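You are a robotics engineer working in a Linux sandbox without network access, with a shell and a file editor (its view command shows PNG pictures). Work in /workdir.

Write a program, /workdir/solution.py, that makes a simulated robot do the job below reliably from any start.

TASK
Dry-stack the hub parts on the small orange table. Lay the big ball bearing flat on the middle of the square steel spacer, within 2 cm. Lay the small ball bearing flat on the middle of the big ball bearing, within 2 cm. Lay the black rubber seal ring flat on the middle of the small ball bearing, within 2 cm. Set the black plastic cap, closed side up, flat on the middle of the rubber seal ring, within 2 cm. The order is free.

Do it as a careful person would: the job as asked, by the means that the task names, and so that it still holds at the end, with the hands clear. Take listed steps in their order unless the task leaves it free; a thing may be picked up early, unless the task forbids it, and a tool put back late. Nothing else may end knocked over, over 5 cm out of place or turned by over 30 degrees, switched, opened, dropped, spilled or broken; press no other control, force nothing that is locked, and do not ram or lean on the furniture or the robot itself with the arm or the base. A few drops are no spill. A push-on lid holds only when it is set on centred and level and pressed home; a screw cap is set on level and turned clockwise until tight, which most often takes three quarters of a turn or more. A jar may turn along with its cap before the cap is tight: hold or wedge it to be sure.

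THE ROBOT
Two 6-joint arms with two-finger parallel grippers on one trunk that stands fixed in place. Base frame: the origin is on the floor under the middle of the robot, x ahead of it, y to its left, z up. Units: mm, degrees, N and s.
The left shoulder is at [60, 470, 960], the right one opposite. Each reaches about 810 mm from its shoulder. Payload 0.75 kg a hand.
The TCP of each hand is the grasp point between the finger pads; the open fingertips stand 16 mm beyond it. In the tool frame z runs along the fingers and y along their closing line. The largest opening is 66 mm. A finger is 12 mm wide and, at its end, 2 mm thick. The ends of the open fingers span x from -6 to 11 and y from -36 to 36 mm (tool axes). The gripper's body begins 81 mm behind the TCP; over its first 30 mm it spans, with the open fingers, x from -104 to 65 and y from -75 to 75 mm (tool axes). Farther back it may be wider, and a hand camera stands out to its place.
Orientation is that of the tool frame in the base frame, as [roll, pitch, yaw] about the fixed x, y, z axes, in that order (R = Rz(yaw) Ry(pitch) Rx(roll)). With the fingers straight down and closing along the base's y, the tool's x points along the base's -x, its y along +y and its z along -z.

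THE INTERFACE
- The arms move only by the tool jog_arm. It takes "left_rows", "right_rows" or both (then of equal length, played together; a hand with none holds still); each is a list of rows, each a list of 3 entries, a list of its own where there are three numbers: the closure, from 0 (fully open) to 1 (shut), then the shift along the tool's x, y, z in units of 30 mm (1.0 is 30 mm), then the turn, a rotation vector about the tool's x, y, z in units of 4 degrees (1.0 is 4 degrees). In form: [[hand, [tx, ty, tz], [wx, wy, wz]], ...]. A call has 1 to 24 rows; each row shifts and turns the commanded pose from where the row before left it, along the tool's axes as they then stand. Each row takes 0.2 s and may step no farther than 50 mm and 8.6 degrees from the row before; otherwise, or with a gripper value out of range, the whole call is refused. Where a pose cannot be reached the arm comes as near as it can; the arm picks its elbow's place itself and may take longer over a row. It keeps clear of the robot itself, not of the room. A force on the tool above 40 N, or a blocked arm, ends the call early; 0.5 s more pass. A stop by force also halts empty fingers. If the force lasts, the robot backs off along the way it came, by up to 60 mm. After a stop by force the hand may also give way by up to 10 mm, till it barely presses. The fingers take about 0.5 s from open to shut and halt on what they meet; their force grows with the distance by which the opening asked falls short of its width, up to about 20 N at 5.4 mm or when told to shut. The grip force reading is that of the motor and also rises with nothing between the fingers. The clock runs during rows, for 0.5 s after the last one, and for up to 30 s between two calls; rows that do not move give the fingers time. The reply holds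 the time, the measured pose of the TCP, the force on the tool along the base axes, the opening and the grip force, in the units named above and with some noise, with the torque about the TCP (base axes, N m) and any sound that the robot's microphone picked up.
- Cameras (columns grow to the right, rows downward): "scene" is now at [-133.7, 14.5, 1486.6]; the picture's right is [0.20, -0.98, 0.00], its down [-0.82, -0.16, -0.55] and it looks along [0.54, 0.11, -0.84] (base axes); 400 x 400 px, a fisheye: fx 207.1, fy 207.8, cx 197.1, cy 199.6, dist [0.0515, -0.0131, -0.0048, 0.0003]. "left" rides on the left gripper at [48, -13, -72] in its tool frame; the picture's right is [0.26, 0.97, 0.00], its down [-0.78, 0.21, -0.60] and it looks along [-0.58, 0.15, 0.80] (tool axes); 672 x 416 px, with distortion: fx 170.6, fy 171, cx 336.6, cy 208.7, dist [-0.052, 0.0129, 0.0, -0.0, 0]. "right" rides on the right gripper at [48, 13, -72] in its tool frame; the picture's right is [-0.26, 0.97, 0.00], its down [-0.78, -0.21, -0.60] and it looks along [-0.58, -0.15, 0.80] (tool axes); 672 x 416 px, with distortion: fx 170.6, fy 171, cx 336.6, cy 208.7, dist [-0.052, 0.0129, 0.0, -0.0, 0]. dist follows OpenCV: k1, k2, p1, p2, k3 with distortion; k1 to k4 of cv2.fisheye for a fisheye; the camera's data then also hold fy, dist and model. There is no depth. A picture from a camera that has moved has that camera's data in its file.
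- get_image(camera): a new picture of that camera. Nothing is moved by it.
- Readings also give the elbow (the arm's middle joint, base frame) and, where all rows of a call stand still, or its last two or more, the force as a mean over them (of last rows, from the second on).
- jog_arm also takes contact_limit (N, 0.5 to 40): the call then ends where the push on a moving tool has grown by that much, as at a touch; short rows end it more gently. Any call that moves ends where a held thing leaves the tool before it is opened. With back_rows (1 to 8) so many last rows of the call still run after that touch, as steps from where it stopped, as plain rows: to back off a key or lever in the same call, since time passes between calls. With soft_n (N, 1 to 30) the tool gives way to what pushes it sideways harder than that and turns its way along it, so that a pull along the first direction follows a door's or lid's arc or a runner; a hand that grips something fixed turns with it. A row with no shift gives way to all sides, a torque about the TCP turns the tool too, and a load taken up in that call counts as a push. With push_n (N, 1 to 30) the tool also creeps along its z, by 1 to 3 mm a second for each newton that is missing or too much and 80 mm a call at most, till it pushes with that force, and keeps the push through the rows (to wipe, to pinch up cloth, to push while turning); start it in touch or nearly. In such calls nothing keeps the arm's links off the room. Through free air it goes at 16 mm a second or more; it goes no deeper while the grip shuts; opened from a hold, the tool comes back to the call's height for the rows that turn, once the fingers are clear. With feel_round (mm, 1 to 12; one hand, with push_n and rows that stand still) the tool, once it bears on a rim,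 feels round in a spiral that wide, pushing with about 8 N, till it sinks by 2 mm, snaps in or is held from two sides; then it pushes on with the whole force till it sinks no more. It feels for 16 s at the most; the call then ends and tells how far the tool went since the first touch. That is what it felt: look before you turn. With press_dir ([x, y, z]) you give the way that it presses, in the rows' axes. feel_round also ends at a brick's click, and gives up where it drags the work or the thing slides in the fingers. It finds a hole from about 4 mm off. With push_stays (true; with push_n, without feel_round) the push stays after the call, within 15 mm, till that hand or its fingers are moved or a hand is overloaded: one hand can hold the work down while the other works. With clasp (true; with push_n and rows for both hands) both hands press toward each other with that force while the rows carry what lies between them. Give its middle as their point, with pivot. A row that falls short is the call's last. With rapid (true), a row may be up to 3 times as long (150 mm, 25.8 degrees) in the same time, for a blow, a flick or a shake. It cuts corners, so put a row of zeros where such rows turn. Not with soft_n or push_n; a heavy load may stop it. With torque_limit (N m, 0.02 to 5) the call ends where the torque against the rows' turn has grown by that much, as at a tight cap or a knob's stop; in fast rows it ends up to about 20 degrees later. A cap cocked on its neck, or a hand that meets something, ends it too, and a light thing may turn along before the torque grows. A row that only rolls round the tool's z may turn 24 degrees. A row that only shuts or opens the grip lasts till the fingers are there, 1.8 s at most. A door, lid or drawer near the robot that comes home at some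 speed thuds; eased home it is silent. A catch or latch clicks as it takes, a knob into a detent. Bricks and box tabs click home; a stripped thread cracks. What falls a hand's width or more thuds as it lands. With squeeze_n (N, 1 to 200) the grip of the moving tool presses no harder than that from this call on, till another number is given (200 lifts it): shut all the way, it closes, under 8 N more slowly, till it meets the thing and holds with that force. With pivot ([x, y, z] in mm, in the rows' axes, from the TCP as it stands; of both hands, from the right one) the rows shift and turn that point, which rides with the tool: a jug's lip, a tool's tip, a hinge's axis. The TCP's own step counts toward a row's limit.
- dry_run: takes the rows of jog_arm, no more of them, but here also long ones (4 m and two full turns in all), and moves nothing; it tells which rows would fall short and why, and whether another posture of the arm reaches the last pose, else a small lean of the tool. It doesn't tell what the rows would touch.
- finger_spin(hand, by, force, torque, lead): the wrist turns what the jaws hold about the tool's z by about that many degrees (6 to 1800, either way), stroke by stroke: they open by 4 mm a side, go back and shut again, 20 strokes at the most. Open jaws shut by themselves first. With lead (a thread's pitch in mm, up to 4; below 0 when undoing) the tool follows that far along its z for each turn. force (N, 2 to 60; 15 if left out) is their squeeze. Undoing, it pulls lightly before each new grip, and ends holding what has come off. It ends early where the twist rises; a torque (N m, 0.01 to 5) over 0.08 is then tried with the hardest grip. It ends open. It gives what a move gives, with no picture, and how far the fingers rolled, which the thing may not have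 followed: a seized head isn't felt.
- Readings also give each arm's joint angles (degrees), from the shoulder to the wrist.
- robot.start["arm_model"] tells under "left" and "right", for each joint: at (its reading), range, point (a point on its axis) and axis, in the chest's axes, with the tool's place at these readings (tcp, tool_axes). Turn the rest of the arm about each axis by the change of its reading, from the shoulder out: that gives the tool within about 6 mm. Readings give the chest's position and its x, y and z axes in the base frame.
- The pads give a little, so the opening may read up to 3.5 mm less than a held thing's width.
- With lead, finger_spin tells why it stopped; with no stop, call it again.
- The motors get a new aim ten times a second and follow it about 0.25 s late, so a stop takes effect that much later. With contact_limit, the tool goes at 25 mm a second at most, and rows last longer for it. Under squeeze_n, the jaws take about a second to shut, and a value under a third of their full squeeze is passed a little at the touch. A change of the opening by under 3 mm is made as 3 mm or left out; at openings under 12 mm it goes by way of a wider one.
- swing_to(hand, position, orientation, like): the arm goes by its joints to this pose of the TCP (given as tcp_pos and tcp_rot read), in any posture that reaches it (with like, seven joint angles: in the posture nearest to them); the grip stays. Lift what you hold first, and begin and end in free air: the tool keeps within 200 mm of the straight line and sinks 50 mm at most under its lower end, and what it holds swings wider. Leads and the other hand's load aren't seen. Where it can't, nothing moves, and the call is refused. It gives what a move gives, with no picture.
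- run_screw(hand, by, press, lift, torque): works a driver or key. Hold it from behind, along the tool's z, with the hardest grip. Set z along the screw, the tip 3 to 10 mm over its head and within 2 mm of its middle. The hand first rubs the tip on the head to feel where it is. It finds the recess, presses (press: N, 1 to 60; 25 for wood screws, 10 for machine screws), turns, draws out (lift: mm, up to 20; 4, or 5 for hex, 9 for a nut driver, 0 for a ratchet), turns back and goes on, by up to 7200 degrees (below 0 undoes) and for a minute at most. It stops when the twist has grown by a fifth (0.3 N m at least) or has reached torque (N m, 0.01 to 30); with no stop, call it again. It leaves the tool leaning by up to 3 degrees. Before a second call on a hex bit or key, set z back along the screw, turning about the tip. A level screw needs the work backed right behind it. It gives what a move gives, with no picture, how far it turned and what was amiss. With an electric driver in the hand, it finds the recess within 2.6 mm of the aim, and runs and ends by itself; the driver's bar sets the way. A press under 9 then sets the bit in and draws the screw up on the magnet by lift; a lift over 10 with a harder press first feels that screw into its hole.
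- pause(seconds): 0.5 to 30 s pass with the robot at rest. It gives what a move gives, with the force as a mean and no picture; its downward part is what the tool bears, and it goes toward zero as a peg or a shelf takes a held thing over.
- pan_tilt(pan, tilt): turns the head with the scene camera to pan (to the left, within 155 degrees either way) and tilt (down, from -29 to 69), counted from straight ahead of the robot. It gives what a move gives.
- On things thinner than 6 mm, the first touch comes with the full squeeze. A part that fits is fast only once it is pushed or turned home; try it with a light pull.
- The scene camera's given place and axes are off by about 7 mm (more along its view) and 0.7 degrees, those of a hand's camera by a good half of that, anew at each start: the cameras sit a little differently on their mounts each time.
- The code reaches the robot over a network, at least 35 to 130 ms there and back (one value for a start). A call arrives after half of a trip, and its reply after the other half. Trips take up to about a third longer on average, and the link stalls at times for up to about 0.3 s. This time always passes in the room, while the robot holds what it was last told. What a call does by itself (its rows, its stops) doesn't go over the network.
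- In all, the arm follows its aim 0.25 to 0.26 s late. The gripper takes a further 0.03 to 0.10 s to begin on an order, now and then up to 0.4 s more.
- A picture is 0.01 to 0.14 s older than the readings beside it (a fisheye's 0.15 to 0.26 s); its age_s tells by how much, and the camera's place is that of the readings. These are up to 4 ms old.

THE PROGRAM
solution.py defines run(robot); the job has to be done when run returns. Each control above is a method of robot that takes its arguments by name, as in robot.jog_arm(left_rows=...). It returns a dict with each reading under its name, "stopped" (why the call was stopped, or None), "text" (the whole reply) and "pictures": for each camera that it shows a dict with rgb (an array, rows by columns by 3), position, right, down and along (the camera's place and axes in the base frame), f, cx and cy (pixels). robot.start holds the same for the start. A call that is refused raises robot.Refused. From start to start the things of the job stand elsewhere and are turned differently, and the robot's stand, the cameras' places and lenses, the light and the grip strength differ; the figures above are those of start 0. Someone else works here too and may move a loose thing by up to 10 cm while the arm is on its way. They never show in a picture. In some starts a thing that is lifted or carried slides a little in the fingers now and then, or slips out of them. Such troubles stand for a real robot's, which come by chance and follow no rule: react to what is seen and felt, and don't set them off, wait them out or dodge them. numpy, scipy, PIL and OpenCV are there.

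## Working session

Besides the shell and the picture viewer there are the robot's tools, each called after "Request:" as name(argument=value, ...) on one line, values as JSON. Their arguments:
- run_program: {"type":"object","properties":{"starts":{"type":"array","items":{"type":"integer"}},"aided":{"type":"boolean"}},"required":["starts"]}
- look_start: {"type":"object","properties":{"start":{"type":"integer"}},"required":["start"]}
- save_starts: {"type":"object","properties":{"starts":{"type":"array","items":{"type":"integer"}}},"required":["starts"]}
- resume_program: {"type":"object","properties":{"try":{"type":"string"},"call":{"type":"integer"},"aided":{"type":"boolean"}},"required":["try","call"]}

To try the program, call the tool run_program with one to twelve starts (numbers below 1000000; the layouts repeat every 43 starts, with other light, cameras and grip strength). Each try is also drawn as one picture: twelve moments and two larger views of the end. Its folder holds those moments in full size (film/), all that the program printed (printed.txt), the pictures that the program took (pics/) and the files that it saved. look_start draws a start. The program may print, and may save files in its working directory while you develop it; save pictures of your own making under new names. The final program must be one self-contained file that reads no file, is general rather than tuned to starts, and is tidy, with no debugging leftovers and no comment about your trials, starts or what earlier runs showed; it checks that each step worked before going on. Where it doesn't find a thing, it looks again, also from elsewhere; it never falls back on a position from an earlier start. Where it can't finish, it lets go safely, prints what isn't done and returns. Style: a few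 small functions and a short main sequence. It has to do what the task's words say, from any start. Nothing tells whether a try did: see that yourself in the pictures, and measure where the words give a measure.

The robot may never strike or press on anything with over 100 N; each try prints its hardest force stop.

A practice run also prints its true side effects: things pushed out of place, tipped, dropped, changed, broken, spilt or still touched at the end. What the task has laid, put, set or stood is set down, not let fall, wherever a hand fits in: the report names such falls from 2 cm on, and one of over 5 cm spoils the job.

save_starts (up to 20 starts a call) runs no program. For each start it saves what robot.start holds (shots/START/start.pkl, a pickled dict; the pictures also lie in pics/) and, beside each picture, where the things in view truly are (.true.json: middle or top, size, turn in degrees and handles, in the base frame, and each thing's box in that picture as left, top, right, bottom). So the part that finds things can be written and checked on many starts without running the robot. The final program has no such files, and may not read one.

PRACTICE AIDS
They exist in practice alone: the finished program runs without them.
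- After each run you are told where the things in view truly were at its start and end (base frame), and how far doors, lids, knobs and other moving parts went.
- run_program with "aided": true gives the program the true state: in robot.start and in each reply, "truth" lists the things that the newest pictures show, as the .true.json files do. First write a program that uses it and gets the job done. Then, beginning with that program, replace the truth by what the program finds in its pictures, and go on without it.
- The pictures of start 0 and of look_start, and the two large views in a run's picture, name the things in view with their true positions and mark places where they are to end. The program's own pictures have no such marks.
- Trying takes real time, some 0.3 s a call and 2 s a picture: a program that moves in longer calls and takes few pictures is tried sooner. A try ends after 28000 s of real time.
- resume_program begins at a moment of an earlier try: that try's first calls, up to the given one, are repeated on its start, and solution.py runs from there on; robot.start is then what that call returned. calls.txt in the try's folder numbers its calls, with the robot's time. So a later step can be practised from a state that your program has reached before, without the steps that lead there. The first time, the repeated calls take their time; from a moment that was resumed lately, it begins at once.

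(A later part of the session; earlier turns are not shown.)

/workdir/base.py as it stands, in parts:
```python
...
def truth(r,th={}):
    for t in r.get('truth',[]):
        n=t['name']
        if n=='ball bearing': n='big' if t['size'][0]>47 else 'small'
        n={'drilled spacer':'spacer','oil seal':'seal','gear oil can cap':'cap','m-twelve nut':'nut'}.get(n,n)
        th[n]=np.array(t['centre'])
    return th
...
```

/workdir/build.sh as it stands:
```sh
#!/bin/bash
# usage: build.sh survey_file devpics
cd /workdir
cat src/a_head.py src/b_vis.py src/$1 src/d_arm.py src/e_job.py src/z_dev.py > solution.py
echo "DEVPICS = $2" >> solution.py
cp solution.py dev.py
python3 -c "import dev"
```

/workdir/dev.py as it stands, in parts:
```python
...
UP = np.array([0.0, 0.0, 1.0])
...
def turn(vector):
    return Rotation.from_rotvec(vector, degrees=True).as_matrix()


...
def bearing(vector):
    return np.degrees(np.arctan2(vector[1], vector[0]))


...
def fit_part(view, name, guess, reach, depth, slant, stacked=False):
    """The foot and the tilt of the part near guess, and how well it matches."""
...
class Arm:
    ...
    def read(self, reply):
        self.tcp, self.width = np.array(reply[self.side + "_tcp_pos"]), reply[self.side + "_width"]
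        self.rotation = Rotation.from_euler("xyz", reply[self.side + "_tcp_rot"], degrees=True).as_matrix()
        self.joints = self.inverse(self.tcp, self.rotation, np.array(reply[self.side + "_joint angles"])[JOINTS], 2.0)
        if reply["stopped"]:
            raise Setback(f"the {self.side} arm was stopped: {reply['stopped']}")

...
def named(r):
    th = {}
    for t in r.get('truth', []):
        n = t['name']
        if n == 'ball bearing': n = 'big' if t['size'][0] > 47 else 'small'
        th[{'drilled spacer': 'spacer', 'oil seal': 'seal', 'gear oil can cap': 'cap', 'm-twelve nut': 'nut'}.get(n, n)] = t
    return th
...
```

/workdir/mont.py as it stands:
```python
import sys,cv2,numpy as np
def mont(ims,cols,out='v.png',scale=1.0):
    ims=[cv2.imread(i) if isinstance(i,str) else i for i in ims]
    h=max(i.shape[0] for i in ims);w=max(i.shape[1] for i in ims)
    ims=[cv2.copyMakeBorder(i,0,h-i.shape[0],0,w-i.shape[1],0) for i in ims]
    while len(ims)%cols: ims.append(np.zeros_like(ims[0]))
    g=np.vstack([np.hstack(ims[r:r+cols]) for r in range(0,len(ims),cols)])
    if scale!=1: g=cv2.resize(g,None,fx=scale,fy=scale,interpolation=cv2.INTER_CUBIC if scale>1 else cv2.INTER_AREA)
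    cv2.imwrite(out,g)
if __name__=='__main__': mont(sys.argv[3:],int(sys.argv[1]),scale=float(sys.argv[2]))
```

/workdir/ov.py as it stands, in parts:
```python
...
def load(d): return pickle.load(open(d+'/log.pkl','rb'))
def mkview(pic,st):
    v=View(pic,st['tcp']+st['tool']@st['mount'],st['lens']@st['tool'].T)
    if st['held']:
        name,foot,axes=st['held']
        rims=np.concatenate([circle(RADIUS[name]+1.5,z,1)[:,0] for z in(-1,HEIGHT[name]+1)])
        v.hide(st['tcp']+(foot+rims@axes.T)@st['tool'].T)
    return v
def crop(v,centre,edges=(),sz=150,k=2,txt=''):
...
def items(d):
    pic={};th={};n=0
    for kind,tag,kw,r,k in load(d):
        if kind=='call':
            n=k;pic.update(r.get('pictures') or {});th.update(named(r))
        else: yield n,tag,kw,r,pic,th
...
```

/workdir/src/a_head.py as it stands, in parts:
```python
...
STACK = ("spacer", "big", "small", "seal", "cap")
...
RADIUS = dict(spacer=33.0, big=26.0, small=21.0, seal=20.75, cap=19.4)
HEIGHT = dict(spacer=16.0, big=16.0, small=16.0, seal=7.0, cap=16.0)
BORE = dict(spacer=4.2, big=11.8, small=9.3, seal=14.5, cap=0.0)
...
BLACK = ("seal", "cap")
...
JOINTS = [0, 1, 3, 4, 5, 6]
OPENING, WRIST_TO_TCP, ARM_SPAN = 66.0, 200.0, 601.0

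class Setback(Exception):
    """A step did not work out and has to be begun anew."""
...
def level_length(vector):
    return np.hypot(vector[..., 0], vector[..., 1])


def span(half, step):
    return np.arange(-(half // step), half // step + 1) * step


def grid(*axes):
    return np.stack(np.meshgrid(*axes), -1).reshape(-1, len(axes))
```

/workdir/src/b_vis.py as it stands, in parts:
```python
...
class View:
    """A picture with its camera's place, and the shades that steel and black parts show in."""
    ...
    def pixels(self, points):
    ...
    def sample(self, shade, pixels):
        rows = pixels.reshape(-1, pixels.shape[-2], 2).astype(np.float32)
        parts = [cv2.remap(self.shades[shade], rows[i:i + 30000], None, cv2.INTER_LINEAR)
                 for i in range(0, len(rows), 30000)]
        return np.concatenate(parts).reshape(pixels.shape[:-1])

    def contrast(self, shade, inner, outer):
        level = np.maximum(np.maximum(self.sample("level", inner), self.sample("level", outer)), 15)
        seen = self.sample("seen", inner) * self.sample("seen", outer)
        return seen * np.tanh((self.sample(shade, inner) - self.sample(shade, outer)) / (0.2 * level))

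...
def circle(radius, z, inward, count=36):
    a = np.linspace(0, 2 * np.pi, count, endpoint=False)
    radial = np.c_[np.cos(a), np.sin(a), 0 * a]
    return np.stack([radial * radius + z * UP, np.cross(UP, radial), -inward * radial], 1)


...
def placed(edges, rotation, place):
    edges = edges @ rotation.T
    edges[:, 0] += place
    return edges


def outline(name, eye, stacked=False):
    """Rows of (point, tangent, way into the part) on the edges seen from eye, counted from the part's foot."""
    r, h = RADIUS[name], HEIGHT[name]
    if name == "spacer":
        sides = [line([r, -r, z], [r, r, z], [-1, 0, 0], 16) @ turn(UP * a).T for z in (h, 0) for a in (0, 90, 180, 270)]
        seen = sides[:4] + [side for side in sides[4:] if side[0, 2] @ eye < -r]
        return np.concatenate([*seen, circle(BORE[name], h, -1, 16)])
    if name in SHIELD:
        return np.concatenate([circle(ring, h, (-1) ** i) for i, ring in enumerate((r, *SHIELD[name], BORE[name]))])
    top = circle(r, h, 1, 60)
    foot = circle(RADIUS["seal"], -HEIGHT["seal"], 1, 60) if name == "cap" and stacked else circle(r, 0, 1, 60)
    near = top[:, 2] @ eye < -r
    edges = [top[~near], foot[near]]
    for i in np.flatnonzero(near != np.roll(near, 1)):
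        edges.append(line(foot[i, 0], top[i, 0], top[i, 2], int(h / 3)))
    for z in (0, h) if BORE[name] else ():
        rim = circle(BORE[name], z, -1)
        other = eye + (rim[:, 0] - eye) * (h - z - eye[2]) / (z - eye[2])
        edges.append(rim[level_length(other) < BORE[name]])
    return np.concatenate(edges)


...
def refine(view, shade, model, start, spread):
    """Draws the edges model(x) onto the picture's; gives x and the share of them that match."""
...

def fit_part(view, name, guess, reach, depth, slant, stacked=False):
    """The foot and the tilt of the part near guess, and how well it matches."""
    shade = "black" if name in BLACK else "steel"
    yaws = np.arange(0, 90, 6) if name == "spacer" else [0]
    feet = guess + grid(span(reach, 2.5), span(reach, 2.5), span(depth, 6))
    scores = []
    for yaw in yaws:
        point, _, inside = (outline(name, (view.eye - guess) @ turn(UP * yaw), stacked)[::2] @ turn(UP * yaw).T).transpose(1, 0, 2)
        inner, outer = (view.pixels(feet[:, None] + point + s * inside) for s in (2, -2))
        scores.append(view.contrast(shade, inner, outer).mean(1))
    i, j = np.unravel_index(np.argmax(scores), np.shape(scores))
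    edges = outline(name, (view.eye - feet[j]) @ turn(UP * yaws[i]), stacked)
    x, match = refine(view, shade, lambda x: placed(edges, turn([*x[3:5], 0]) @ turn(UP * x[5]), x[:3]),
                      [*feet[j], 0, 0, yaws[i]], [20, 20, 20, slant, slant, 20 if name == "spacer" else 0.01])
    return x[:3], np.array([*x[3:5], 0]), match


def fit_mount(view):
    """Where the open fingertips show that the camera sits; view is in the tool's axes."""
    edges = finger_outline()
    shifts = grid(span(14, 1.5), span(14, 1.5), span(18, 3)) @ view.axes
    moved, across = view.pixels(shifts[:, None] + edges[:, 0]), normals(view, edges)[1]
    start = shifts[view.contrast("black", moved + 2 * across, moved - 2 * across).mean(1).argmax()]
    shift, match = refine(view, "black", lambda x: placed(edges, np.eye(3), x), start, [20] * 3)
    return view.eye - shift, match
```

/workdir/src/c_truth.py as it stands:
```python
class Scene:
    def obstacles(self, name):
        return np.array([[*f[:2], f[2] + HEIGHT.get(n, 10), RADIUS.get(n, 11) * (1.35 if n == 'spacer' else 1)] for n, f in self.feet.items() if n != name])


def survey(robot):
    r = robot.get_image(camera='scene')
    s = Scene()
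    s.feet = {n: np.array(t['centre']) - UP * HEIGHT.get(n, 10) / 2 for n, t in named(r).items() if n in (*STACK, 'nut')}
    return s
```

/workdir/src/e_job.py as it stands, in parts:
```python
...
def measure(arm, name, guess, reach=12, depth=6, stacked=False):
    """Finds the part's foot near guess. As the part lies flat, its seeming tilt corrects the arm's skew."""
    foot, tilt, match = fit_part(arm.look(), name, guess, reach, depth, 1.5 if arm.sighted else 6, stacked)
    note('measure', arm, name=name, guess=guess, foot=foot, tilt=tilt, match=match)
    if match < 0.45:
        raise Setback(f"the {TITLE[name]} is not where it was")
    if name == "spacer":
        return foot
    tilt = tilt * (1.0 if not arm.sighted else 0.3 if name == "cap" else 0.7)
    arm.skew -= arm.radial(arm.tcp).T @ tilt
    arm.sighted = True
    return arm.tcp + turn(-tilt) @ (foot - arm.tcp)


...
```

```bash
cd /workdir; cat > t14.py <<'E'
from ov import *
import dev
ims=[]
orig=dev.refine
def spy(view,shade,model,start,spread):
    x,m=orig(view,shade,model,start,spread); spy.e=model(x); return x,m
dev.refine=spy
for d in sorted(glob.glob('runs/'+sys.argv[1])):
    last=None
    for n,tag,kw,st,pic,th in items(d):
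        if tag=='measure' and kw['name']=='spacer': last=(mkview(pic[st['side']],st),kw,st)
        if tag=='placed' and last:
            v,k,s=last;last=None
            f,t,m=fit_part(v,'spacer',k['guess'],12,6,1.5)
            seen=kw['off'];Z=turn(UP*bearing(f-[60,470 if st['side']=='left' else -470,0]))
            # spacer foot implied by the big bearing's fit and the truth
            ref=k['foot']+Z@seen+np.array(th['spacer']['centre'])-th['big']['centre']+[0,0,16]
            print(d,Z.T@(f-ref),t,f'{m:.2f}')
            ims.append(crop(v,f+UP*10,[spy.e],sz=170,txt=f'{d[9:]} {Z.T@(f-ref)}'))
mont(ims[:15],5)
E
python3 t14.py '00[78]*'
```

```text
runs/007_start0 [ 1.1  0.3 -1. ] [0.  0.3 0. ] 0.98
runs/007_start2 [ 0.3  0.3 -1.6] [0.  0.1 0. ] 0.81
runs/008_start11 [ 1.2  0.6 -1.3] [-0.3 -0.1  0. ] 0.67
runs/008_start15 [ 0.6 -0.6 -0.8] [0.3 0.4 0. ] 0.91
runs/008_start18 [ 3.9 -0.7 -4.2] [ 0.1 -0.   0. ] 0.63
runs/008_start21 [ 0.2  0.3 -0.5] [-0.  -0.1  0. ] 0.67
runs/008_start3 [ 1.6  0.  -1.2] [ 0.2 -0.1  0. ] 0.73
runs/008_start31 [ 0.7 -0.2 -0.3] [-0.3  0.2  0. ] 0.93
runs/008_start33 [ 1.   0.3 -0.7] [-0.3 -0.3  0. ] 0.79
runs/008_start36 [ 1.1  0.3 -0.6] [-0.2 -0.3  0. ] 0.88
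runs/008_start42 [ 2.1 -0.2 -0.5] [ 0.  -0.1  0. ] 0.81
runs/008_start5 [ 1.8 -0.4 -1.8] [-0.1 -0.2  0. ] 0.92
runs/008_start7 [ 0.7  0.5 -0.7] [ 0.1 -0.1  0. ] 0.79
```

View /workdir/v.png

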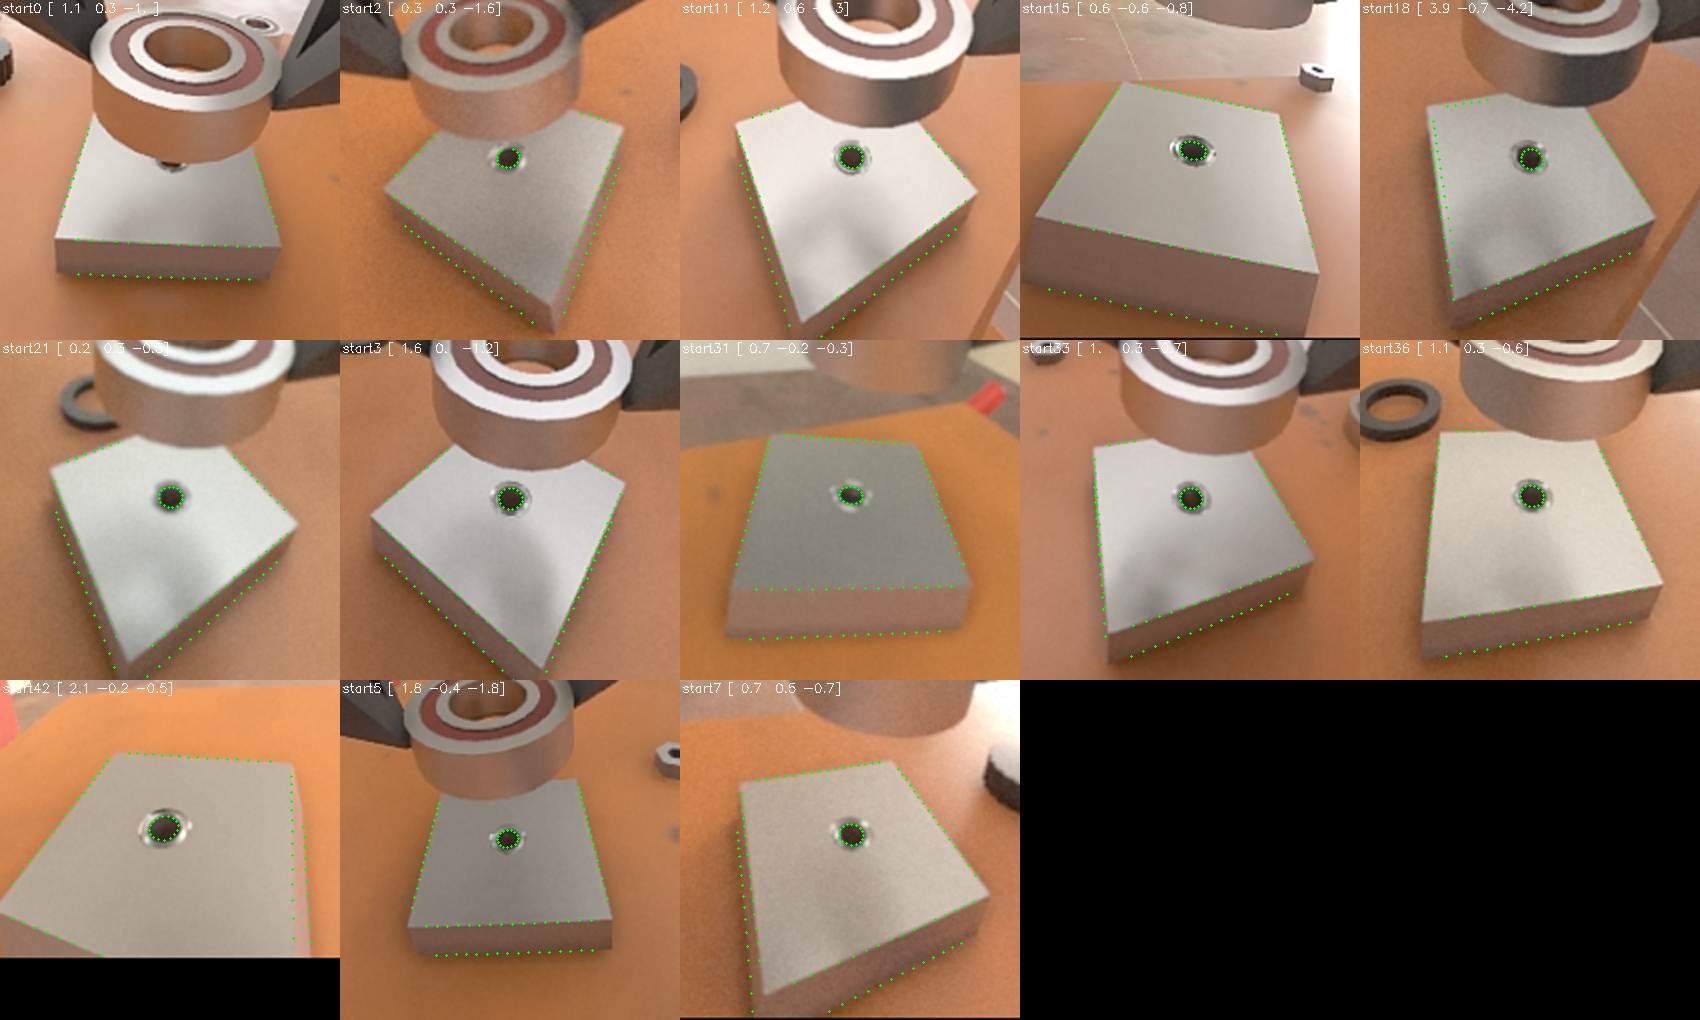

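```bash
cd /workdir; python3 - <<'E'
p='src/b_vis.py';s=open(p).read()
s=s.replace("if side[0, 2] @ eye < -r]","if side[0, 2] @ eye < -r - 15]")
a=s.index('def fit_part');b=s.index('def fit_mount')
s=s[:a]+'''def fit_part(view, name, guess, reach, depth, slant, stacked=False):
    """How well the part matches near guess, and its foot and tilt there."""
    shade = "black" if name in BLACK else "steel"
    yaws = np.arange(0, 90, 6) if name == "spacer" else [0]
    fits = []
    for rise in span(depth, 6):
        feet, scores = guess + grid(span(reach, 2.5), span(reach, 2.5), [rise]), []
        for yaw in yaws:
            edges = outline(name, (view.eye - guess) @ turn(UP * yaw), stacked)[::2] @ turn(UP * yaw).T
            inner, outer = (view.pixels(feet[:, None] + edges[:, 0] + s * edges[:, 2]) for s in (2, -2))
            scores.append(view.contrast(shade, inner, outer).mean(1))
        i, j = np.unravel_index(np.argmax(scores), np.shape(scores))
        edges = outline(name, (view.eye - feet[j]) @ turn(UP * yaws[i]), stacked)
        x, match = refine(view, shade, lambda x: placed(edges, turn([*x[3:5], 0]) @ turn(UP * x[5]), x[:3]),
                          [*feet[j], 0, 0, yaws[i]], [20, 20, 6, slant, slant, 20 if name == "spacer" else 0.01])
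        fits.append((match, x[:3], np.array([*x[3:5], 0])))
    return max(fits, key=lambda fit: fit[0])


'''+s[b:]
open(p,'w').write(s)
p='src/e_job.py';s=open(p).read()
s=s.replace("foot, tilt, match = fit_part","match, foot, tilt = fit_part");open(p,'w').write(s)
E
./build.sh c_truth.py True; sed -i 's/f,t,m=fit_part/m,f,t=fit_part/' t14.py; python3 t14.py '00[78]*'
cat > t15.py <<'E'
from ov import *
ims=[]
for d in sorted(glob.glob('runs/'+sys.argv[1])):
    out=d[5:].ljust(12);seen=set()
    for n,tag,kw,st,pic,th in items(d):
        if tag=='plan': tilt=kw['tilt']
        if tag=='measure' and st['held'] and st['held'][0] not in seen:
            name,foot,axes=st['held'];seen.add(name)
            v=View(pic[st['side']],axes.T@(st['mount']-foot),st['lens']@axes)
            m,f,t=fit_part(v,name,np.zeros(3),8,6,4)
            g=axes@f
            out+=f"| {name[:3]} t{tilt} m{m:.2f} ({g[0]:4.1f},{g[1]:4.1f},{g[2]:4.1f}) dz{f[2]:4.1f} tl{np.linalg.norm(t):3.0f}"
            ims.append(crop(v,f+UP*8,[placed(outline(name,v.eye-f),turn(t),f)],sz=130,k=2,txt=f'{d[9:]} t{tilt} {m:.2f}'))
    print(out)
mont(ims[8:43],7)
E
python3 t15.py '00[78]*'
```

```text
runs/007_start0 [ 1.   0.3 -1. ] [0.1 0.3 0. ] 0.99
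runs/007_start2 [ 0.3  0.3 -1.5] [-0.   0.2  0. ] 0.82
runs/008_start11 [ 1.2  0.7 -1.3] [-0.2 -0.1  0. ] 0.68
runs/008_start15 [ 0.7 -0.6 -0.9] [0.3 0.4 0. ] 0.91
runs/008_start18 [ 1.5  0.4 -0.8] [ 0.1 -0.   0. ] 0.86
runs/008_start21 [ 0.4  0.4 -0.6] [-0.3 -0.4  0. ] 0.67
runs/008_start3 [ 1.5 -0.  -1. ] [0. 0. 0.] 0.88
runs/008_start31 [ 0.7 -0.2 -0.3] [-0.2  0.2  0. ] 0.93
runs/008_start33 [ 0.9  0.3 -0.6] [-0.1 -0.2  0. ] 0.86
runs/008_start36 [ 1.2  0.3 -0.7] [-0.3 -0.4  0. ] 0.89
runs/008_start42 [ 2.2 -0.2 -0.6] [ 0.1 -0.1  0. ] 0.81
runs/008_start5 [ 1.8 -0.4 -1.9] [-0.1 -0.2  0. ] 0.92
runs/008_start7 [ 0.6  0.5 -0.6] [0.2 0.  0. ] 0.90
007_start0  | big t28 m0.82 (-0.0,-0.4,-0.8) dz 0.7 tl  0| sma t28 m0.90 ( 0.4, 0.6,-1.7) dz 1.3 tl  1| sea t28 m0.87 ( 0.1,-0.1,-0.5) dz 0.4 tl  0| cap t28 m0.63 ( 0.3,-0.6, 0.1) dz-0.3 tl  0
007_start2  | big t28 m0.89 ( 0.2, 0.3, 0.5) dz-0.6 tl  1| sma t28 m0.88 ( 0.4, 0.3, 2.0) dz-2.0 tl  1| sea t28 m0.88 (-0.7, 0.1, 0.7) dz-0.3 tl  1| cap t30 m0.68 (-0.4, 0.3, 0.8) dz-0.5 tl  2
008_start11 | big t28 m0.85 ( 0.2,-0.4, 0.6) dz-0.6 tl  0| sma t28 m0.90 (-0.0, 0.2, 0.2) dz-0.1 tl  0| sea t28 m0.80 (-0.7, 0.1, 3.7) dz-3.0 tl  5| cap t28 m0.68 (-0.8, 0.2, 1.2) dz-0.6 tl  1
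008_start13 
008_start15 | big t50 m0.73 (-0.4,-0.2,-0.2) dz 0.5 tl  0| sma t52 m0.55 ( 0.4,-0.2, 0.7) dz-0.8 tl  0| sea t54 m0.80 (-0.3, 0.3, 1.6) dz-0.7 tl  1| cap t54 m0.49 (-2.6, 2.3,11.8) dz-4.9 tl  3
008_start18 | big t28 m0.81 ( 0.4,-0.2, 0.2) dz-0.3 tl  0| sma t28 m0.84 (-0.4, 0.2, 0.8) dz-0.5 tl  1| sea t32 m0.85 ( 0.5,-0.0, 0.2) dz-0.4 tl  0| cap t40 m0.68 ( 1.5, 0.1,-2.5) dz 1.0 tl  2
008_start21 | big t28 m0.95 ( 0.4,-0.1,-0.5) dz 0.3 tl  0| sma t28 m0.97 (-0.1,-0.0, 0.2) dz-0.1 tl  0
008_start3  | big t28 m0.82 ( 0.3,-0.2, 0.2) dz-0.4 tl  0| sma t28 m0.89 ( 1.0,-0.4,-0.6) dz 0.0 tl  0| sea t38 m0.87 ( 0.0, 0.0, 0.2) dz-0.1 tl  0| cap t48 m0.67 (-0.6, 0.2,-0.8) dz 1.0 tl  1
008_start31 | big t42 m0.71 (-0.4,-0.1, 0.0) dz 0.2 tl  1| sma t44 m0.56 (-0.1, 0.1, 1.5) dz-1.0 tl  0| sea t44 m0.73 (-0.4, 0.2, 1.0) dz-0.5 tl  1| cap t46 m0.75 (-0.2, 0.0,-0.1) dz 0.2 tl  1
008_start33 | big t28 m0.87 ( 0.2,-0.4,-0.9) dz 0.7 tl  0| sma t30 m0.92 (-0.5, 0.3, 1.2) dz-0.8 tl  0| sea t28 m0.87 (-0.7,-0.1,-0.7) dz 1.0 tl  0| cap t52 m0.35 ( 2.4, 3.5,-5.2) dz 1.3 tl  3
008_start36 | big t32 m0.83 (-0.2,-0.1, 1.4) dz-1.1 tl  1| sma t50 m0.65 ( 0.6, 0.1,-0.7) dz 0.0 tl  1| sea t48 m0.60 ( 0.0, 0.0, 0.9) dz-0.6 tl  0| cap t52 m0.55 ( 2.3, 1.2,-3.6) dz 0.4 tl  2
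008_start42 | big t54 m0.21 ( 3.7,-4.0,-6.1) dz 0.6 tl  2| sma t54 m0.43 (-0.5,-0.0, 1.1) dz-0.2 tl  0| sea t54 m0.79 (-0.3, 0.2, 0.1) dz 0.2 tl  1
008_start5  | big t28 m0.91 (-0.2, 0.1, 0.7) dz-0.5 tl  0| sma t28 m0.88 ( 0.7, 0.1, 0.1) dz-0.4 tl  0| sea t32 m0.89 (-2.1, 0.2,-3.7) dz 4.2 tl  0| cap t28 m0.72 (-0.8, 0.1, 0.7) dz-0.3 tl  1
008_start7  | big t40 m0.79 (-0.0,-0.2, 0.6) dz-0.4 tl  0| sma t42 m0.78 ( 0.2,-0.1, 0.7) dz-0.7 tl  0| sea t44 m0.63 (-0.6, 0.3, 1.4) dz-0.6 tl  1| cap t54 m0.53 ( 0.1, 3.7,-0.3) dz 0.1 tl  1
```

View /workdir/v.png

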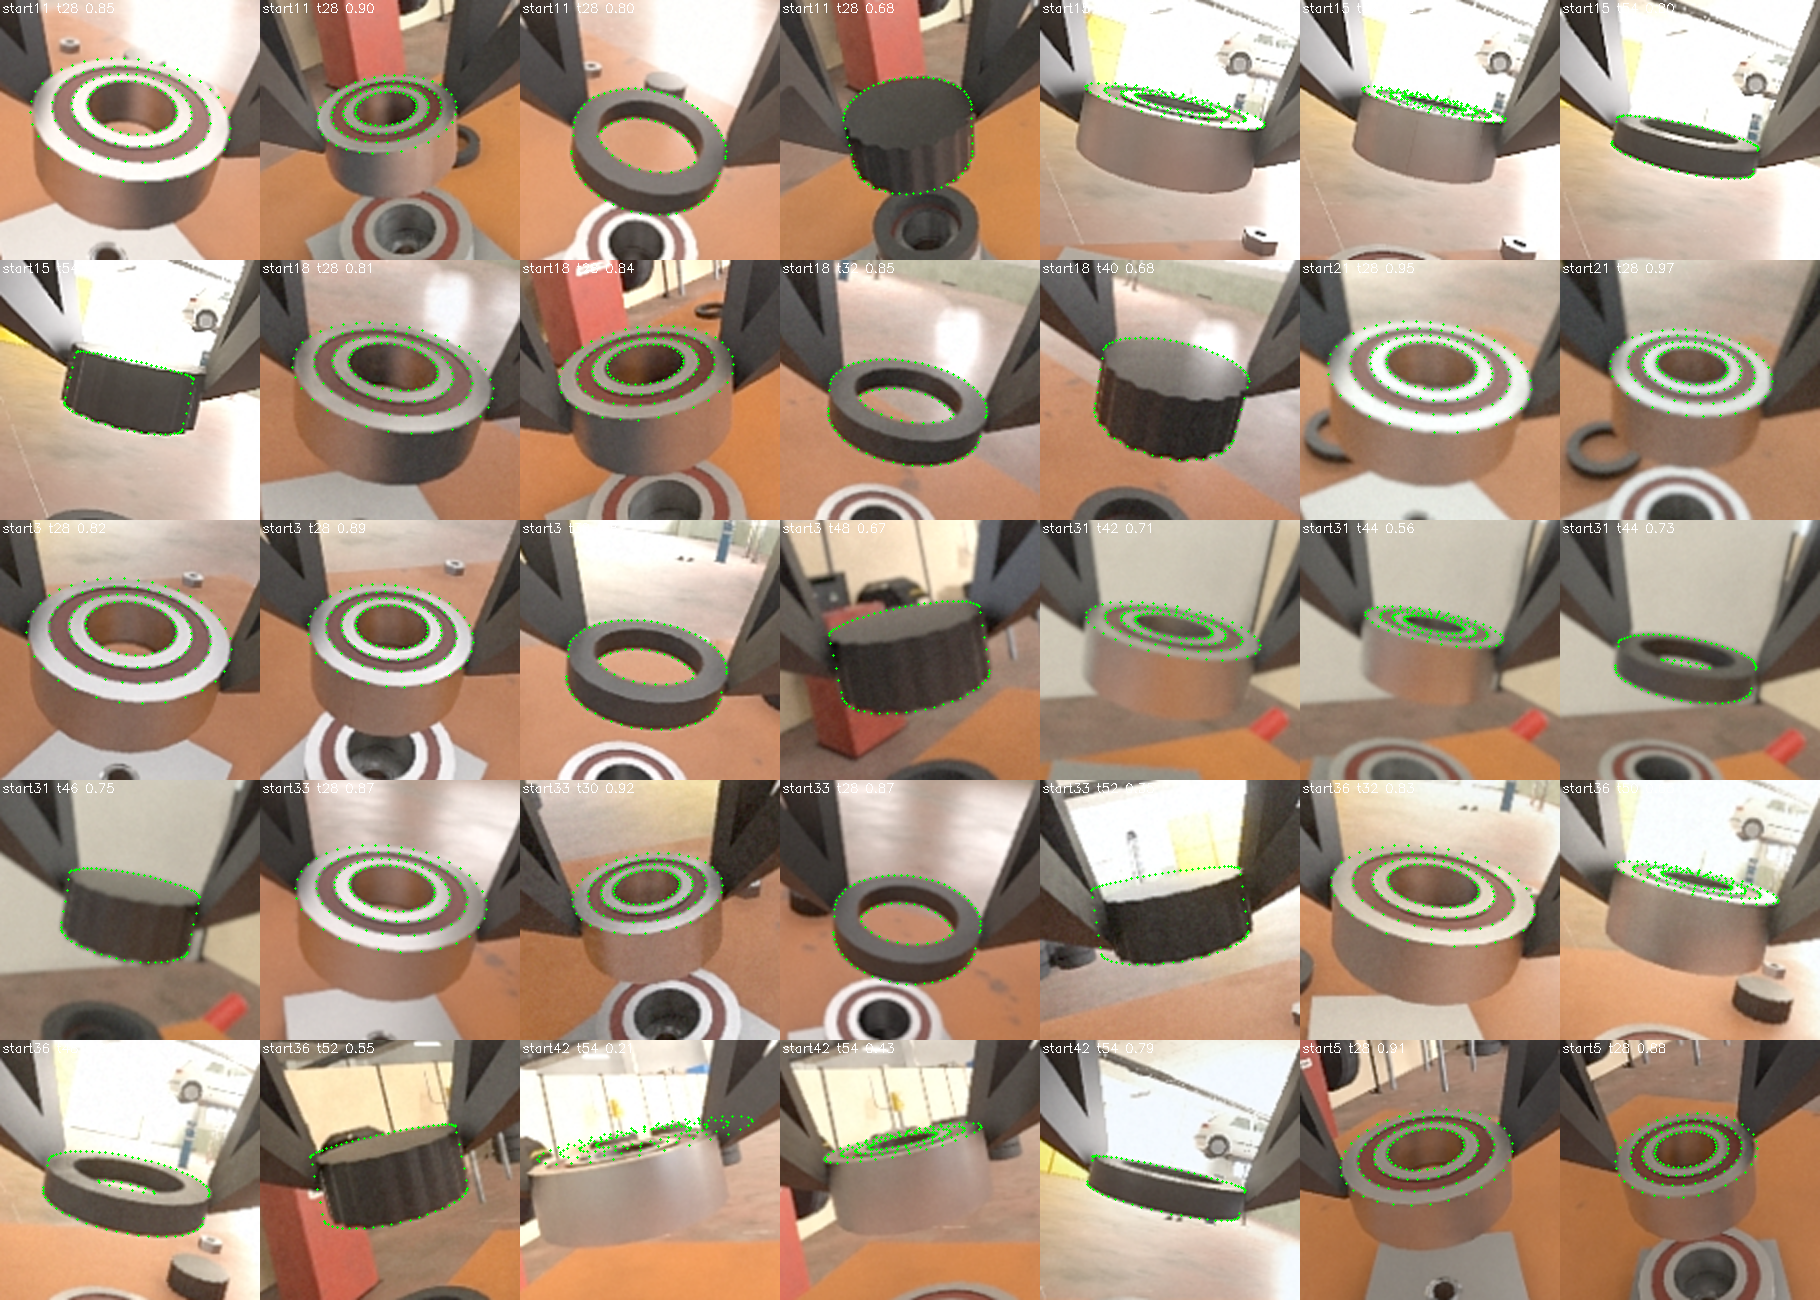

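```bash
cd /workdir; cat > mkset.py <<'E'
import pickle,glob,lay,numpy as np
from dev import named
S=[]
for i in sorted(int(p.split('/')[1]) for p in glob.glob('shots/*/start.pkl')):
    st=pickle.load(open(f'shots/{i}/start.pkl','rb')); S.append((f's{i}',st['pictures']['scene'],lay.truth(i)))
for d in sorted(glob.glob('runs/006*')):
    for t,r in pickle.load(open(d+'/log.pkl','rb')):
        if t=='scene': S.append((d[5:],r['pictures']['scene'],named(r)))
for d in sorted(glob.glob('runs/*')):
    if d<'runs/007': continue
    th={};k=0
    for kind,tag,kw,r,n in pickle.load(open(d+'/log.pkl','rb'))[1:]:
        if kind=='call':
            th.update(named(r))
            if 'scene' in (r.get('pictures') or {}) and 'truth' in r: S.append((d[5:].replace('start','')+f'.{k}',r['pictures']['scene'],dict(th)));k+=1
pickle.dump(S,open('set.pkl','wb'));print(len(S))
E
python3 mkset.py; cat > t16.py <<'E'
from ov import *
S=pickle.load(open('set.pkl','rb'));ims=[]
for n,p,th in S:
    if n.endswith(('.0','.3')) :
        v=View(p);g=grid(span(260,2),span(260,2));g=np.c_[500-g[:,1],-g[:,0],0*g[:,0]+1001].reshape(261,261,3)
        im=cv2.remap(p['rgb'][...,::-1].copy(),v.pixels(g).astype(np.float32),None,cv2.INTER_CUBIC);cv2.putText(im,n,(2,12),0,.4,(255,255,255));ims.append(im)
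mont(ims[:28],7)
E
python3 t16.py
```

```text
123
```

View /workdir/v.png

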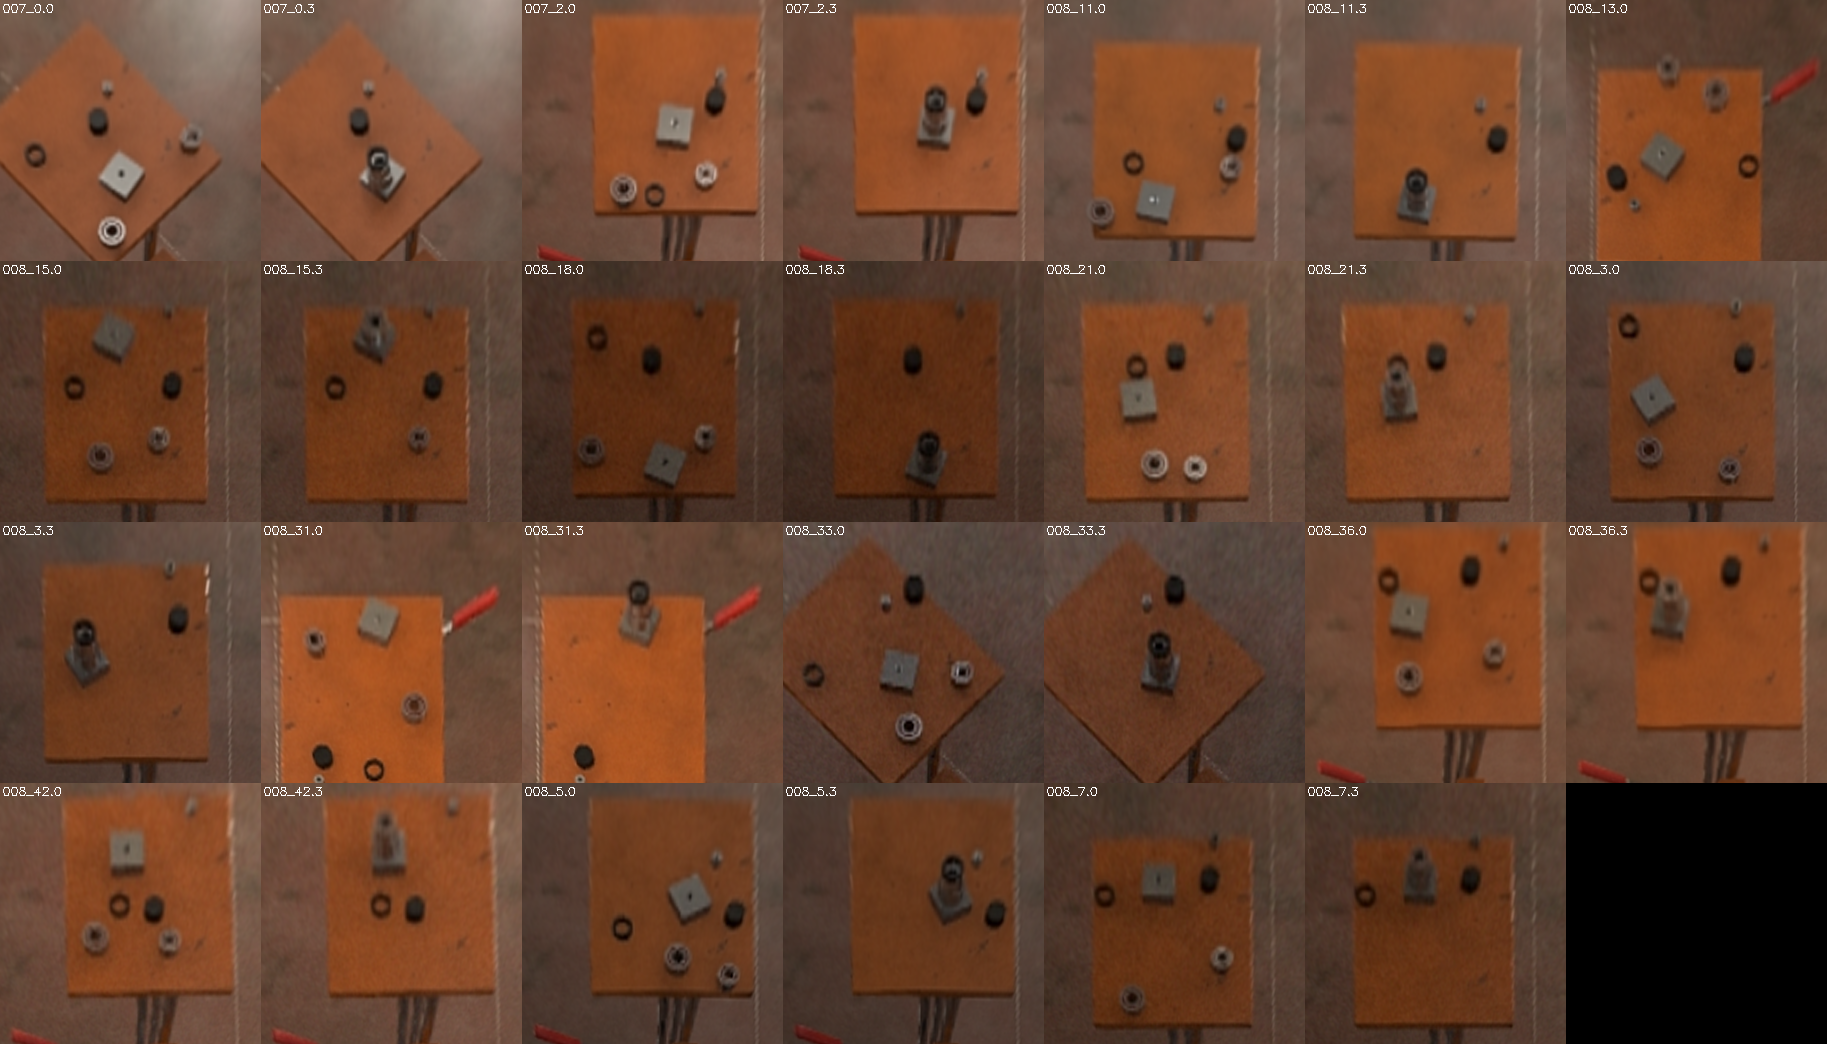

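```bash
cd /workdir; cat > src/c_scene.py <<'E'
# ---------------------------------------------------------------- the head camera's map

def table_pixels(rgb):
    """The picture's largest orange patch, without its thin outgrowths."""
    red, green, blue = cv2.split(cv2.GaussianBlur(rgb.astype(np.float32), (0, 0), 1) + 1)
    orange = (red - blue) / (red + blue) * (green > 0.33 * red) * (green < 0.7 * red) * (red > 25)
    mask = (orange > 0.78 * np.percentile(orange, 99.3)).astype(np.uint8)
    mask = cv2.morphologyEx(mask, cv2.MORPH_OPEN, cv2.getStructuringElement(cv2.MORPH_ELLIPSE, (9, 9)))
    count, labels, stats, _ = cv2.connectedComponentsWithStats(mask, connectivity=4)
    if count < 2:
        raise Setback("the table is not in sight")
    return labels == 1 + stats[1:, cv2.CC_STAT_AREA].argmax()


class TopView:
    """The head picture redrawn as seen from above a table top at the given height."""

    def __init__(self, view, table, height):
        plane = grid(span(700, 10) + 700, span(700, 10), [height])
        view.shades["table"] = table.astype(np.float32)
        middle = plane[view.sample("table", view.pixels(plane)) > 0.5].mean(0)
        side = span(330, CELL)
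        self.places = middle + grid(side, side, [0]).reshape(len(side), len(side), 3)
        self.lean = (middle - view.eye)[:2] / (view.eye[2] - height)
        pixels = view.pixels(self.places).astype(np.float32)
        corners = cv2.boxPoints(cv2.minAreaRect(np.argwhere(view.sample("table", pixels) > 0.5)[:, ::-1].astype(np.float32)))
        top = cv2.fillConvexPoly(np.zeros(pixels.shape[:2], np.uint8), corners.round().astype(np.int32), 1)
        self.inset = cv2.distanceTransform(top, cv2.DIST_L2, 5) * CELL
        red, _, blue = cv2.split(cv2.remap(view.data["rgb"].astype(np.float32), pixels, None, cv2.INTER_LINEAR) + 3)
        plain = np.median((blue / red)[self.inset > 5])
        self.black = np.clip((0.8 - red / np.median(red[self.inset > 5])) / 0.4, 0, 1)
        self.grey = np.clip((blue / red - plain) / (0.75 - plain), 0, 1)
        self.free = (self.inset > 4).astype(np.float32)

    def stencil(self, name, yaw, margin=0.0):
        """The cells around a part's foot that its top, its bore and its whole body cover."""
        side = span(90, CELL)
        cells = grid(side, side).reshape(len(side), len(side), 2)
        slices = [(cells - self.lean * z) @ turn(UP * yaw)[:2, :2] for z in np.linspace(0, HEIGHT[name], 5)]
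        r = np.array([abs(xy).max(2) if name == "spacer" else level_length(xy) for xy in slices])
        return r[-1], r.min(0), r.max(0)

    def mean(self, shade, stencil, least):
        stencil = stencil.astype(np.float32) / stencil.sum()
        return cv2.filter2D(shade * self.free, -1, stencil) / np.maximum(cv2.filter2D(self.free, -1, stencil), least)

    def likeness(self, name, yaw):
        top, nearest, farthest = self.stencil(name, yaw)
        r, around = RADIUS[name], (nearest > RADIUS[name] + 2) & (nearest < RADIUS[name] + 10)
        if name in BLACK:
            bore = farthest < BORE[name] - 1
            inside = self.mean(self.black, (nearest < r - 1) & (farthest >= BORE[name]), 0.6)
            hole = self.mean(self.black, bore, 0.3) if bore.any() else 0
            return (inside - self.mean(self.black, around, 0.3) - 0.7 * hole) * (self.inset > 8)
        steel = self.grey * (1 - self.black)
        inside = self.mean(steel, (top < r - 1) & (top > BORE[name]), 0.4)
        return (inside - self.mean(steel, around, 0.3)) * (self.inset > 8)

    def find(self, names):
        found = {}
        names = list(names)
        while names:
            fits = []
            for name in names:
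                for yaw in np.arange(0, 90, 7.5) if name == "spacer" else [0]:
                    score = self.likeness(name, yaw)
                    fits.append((score.max(), name, yaw, np.unravel_index(score.argmax(), score.shape)))
                if name == "spacer":
                    break
            score, name, yaw, cell = max(fits)
            found[name] = self.places[cell], yaw, score
            names.remove(name)
            mark = np.zeros_like(self.free)
            mark[cell] = 1
            body = (self.stencil(name, yaw)[1] < RADIUS[name] + 4)[::-1, ::-1].astype(np.float32)
            self.free *= cv2.filter2D(mark, -1, body) < 0.5
        return found


E
sed -i 's/^OPENING, WRIST/CELL = 2.0\nOPENING, WRIST/' src/a_head.py
cat > t17.py <<'E'
import pickle,sys,time
exec(open('src/a_head.py').read()+open('src/b_vis.py').read()+open('src/c_scene.py').read())
from mont import mont
np.set_printoptions(precision=0,suppress=True,linewidth=200)
S=pickle.load(open('set.pkl','rb'));ims=[];Z=[]
for n,p,th in S:
    if '.' in n and not n.endswith('.0'): continue
    v=View(p);t0=time.time();T=TopView(v,table_pixels(p['rgb']),985.);f=T.find(STACK)
    E={k:f[k][0][:2]-th[k]['centre'][:2] for k in STACK if k in th};m=np.median(list(E.values()),0)
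    bad=[k for k in E if np.linalg.norm(E[k]-m)>8]
    Z.append([f[k][2] if k in E and k not in bad else np.nan for k in STACK])
    if bad:
        print(n,m,' '.join(f'{k}{E[k]-m}{f[k][2]:.2f}' for k in bad),f'{time.time()-t0:.1f}s')
        im=cv2.remap(p['rgb'][...,::-1].copy(),v.pixels(T.places).astype(np.float32),None,cv2.INTER_CUBIC)
        im[(T.inset>0)&(T.inset<3)]=255
        for k in STACK:
            c=((f[k][0]-T.places[0,0])[:2]/CELL).astype(int);cv2.circle(im,tuple(c),int(RADIUS[k]/CELL),(0,0,255) if k in bad else (0,255,0));cv2.putText(im,k[:3],tuple(c+8),0,.35,(255,255,255))
        cv2.putText(im,n,(2,12),0,.4,(255,255,255));ims.append(im)
np.set_printoptions(precision=2);print(np.nanpercentile(Z,[0,5,50],0),len(Z))
if ims: mont(ims[:20],5)
E
python3 t17.py
```

```text
s2 [3. 2.] cap[ 26. -46.]0.60 0.4s
s3 [-2.  9.] cap[-59. -11.]0.57 0.4s
s4 [26. 25.] big[-10.   0.]0.52 small[ -8. -14.]0.81 cap[  0. -15.]0.73 0.4s
s6 [-25.   4.] seal[-103. -191.]0.15 0.4s
s7 [-12.   1.] spacer[ 1. 14.]0.51 seal[-112. -285.]0.14 cap[-93.  -9.]0.63 0.4s
s8 [-0.  5.] big[   9. -183.]0.81 small[-15. 179.]0.53 seal[-171.  -26.]0.18 0.4s
s9 [-1.  2.] spacer[10.  1.]0.78 cap[-72.  36.]0.60 0.5s
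s10 [ 51. 595.] spacer[107.  -2.]0.40 small[-80. 313.]0.29 seal[ 46. -29.]0.15 cap[  0. 419.]0.38 0.4s
s11 [-3. -3.] big[ 361. -222.]0.43 seal[  -2. -211.]0.16 0.4s
s12 [ 5. 16.] cap[136. 292.]0.61 0.4s
s14 [-9.  2.] cap[-20. 244.]0.67 0.4s
s15 [-6. 10.] spacer[  4. -17.]0.43 cap[ -2. 219.]0.66 0.4s
s16 [ 6. 12.] small[20. 21.]0.25 seal[-100. -232.]0.21 0.4s
s17 [-4. 11.] big[ -2. -13.]0.27 0.4s
s18 [ 3. -8.] small[284. 227.]0.12 0.4s
s19 [16.  0.] small[362.  30.]0.20 seal[ 165. -185.]0.15 cap[  0. 265.]0.87 0.4s
s22 [ 63. 747.] spacer[  29. -135.]0.35 small[  9. 194.]0.12 seal[ -17. -205.]0.16 cap[-60.  81.]0.26 0.4s
s23 [-0. -1.] spacer[-104.  132.]0.53 big[ 91. -99.]0.38 seal[ -34. -206.]0.21 0.4s
s24 [ 12. -20.] big[0. 8.]0.59 cap[ 8. -2.]0.90 0.4s
s25 [-1.  5.] big[-193. -155.]0.51 small[195. 162.]0.34 0.4s
s26 [-12.  -4.] spacer[-172.  169.]0.39 big[ 288. -136.]0.10 small[ 0. 12.]0.36 0.4s
s27 [-6. 18.] cap[-9.  0.]0.95 0.4s
s28 [23.  2.] spacer[13. 11.]0.82 big[-7.  8.]0.60 seal[-206. -200.]0.10 cap[  0. -98.]0.70 0.4s
s29 [-22.   3.] cap[-8.  1.]0.73 0.4s
s30 [-26.  -7.] small[188.  28.]0.14 0.4s
s31 [-7. 11.] spacer[10.  4.]0.73 0.4s
s33 [11.  0.] seal[  13. -312.]0.19 0.4s
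s34 [-2. 11.] seal[-244. -280.]0.12 0.4s
s36 [24.  8.] big[  42. -173.]0.56 small[-58. 172.]0.35 seal[-189. -235.]0.14 0.4s
s38 [  4. -10.] seal[-326.  -30.]0.10 0.4s
s39 [15. 12.] small[-7. -7.]0.59 seal[-112.    6.]0.14 cap[ 60. 253.]0.64 0.4s
s40 [-4. -3.] big[  55. -280.]0.59 small[-54. 277.]0.35 seal[-113.   31.]0.21 0.4s
s41 [10. 15.] cap[-40.  45.]0.56 0.4s
s45 [3. 6.] big[  26. -171.]0.75 small[-33. 162.]0.38 cap[33. 18.]0.66 0.4s
006_start0 [-5. -1.] small[-1. -8.]0.76 0.4s
008_31.0 [-11.  10.] big[136. 204.]0.39 small[-276.   -9.]0.28 0.5s
008_36.0 [29.  7.] big[-9.  1.]0.44 small[-7. -8.]0.43 0.4s
008_42.0 [10. 14.] spacer[8. 3.]0.80 0.4s
[[0.57 0.06 0.22 0.11 0.62]
 [0.64 0.28 0.45 0.22 0.69]
 [0.86 0.57 0.64 0.61 0.89]] 66
```

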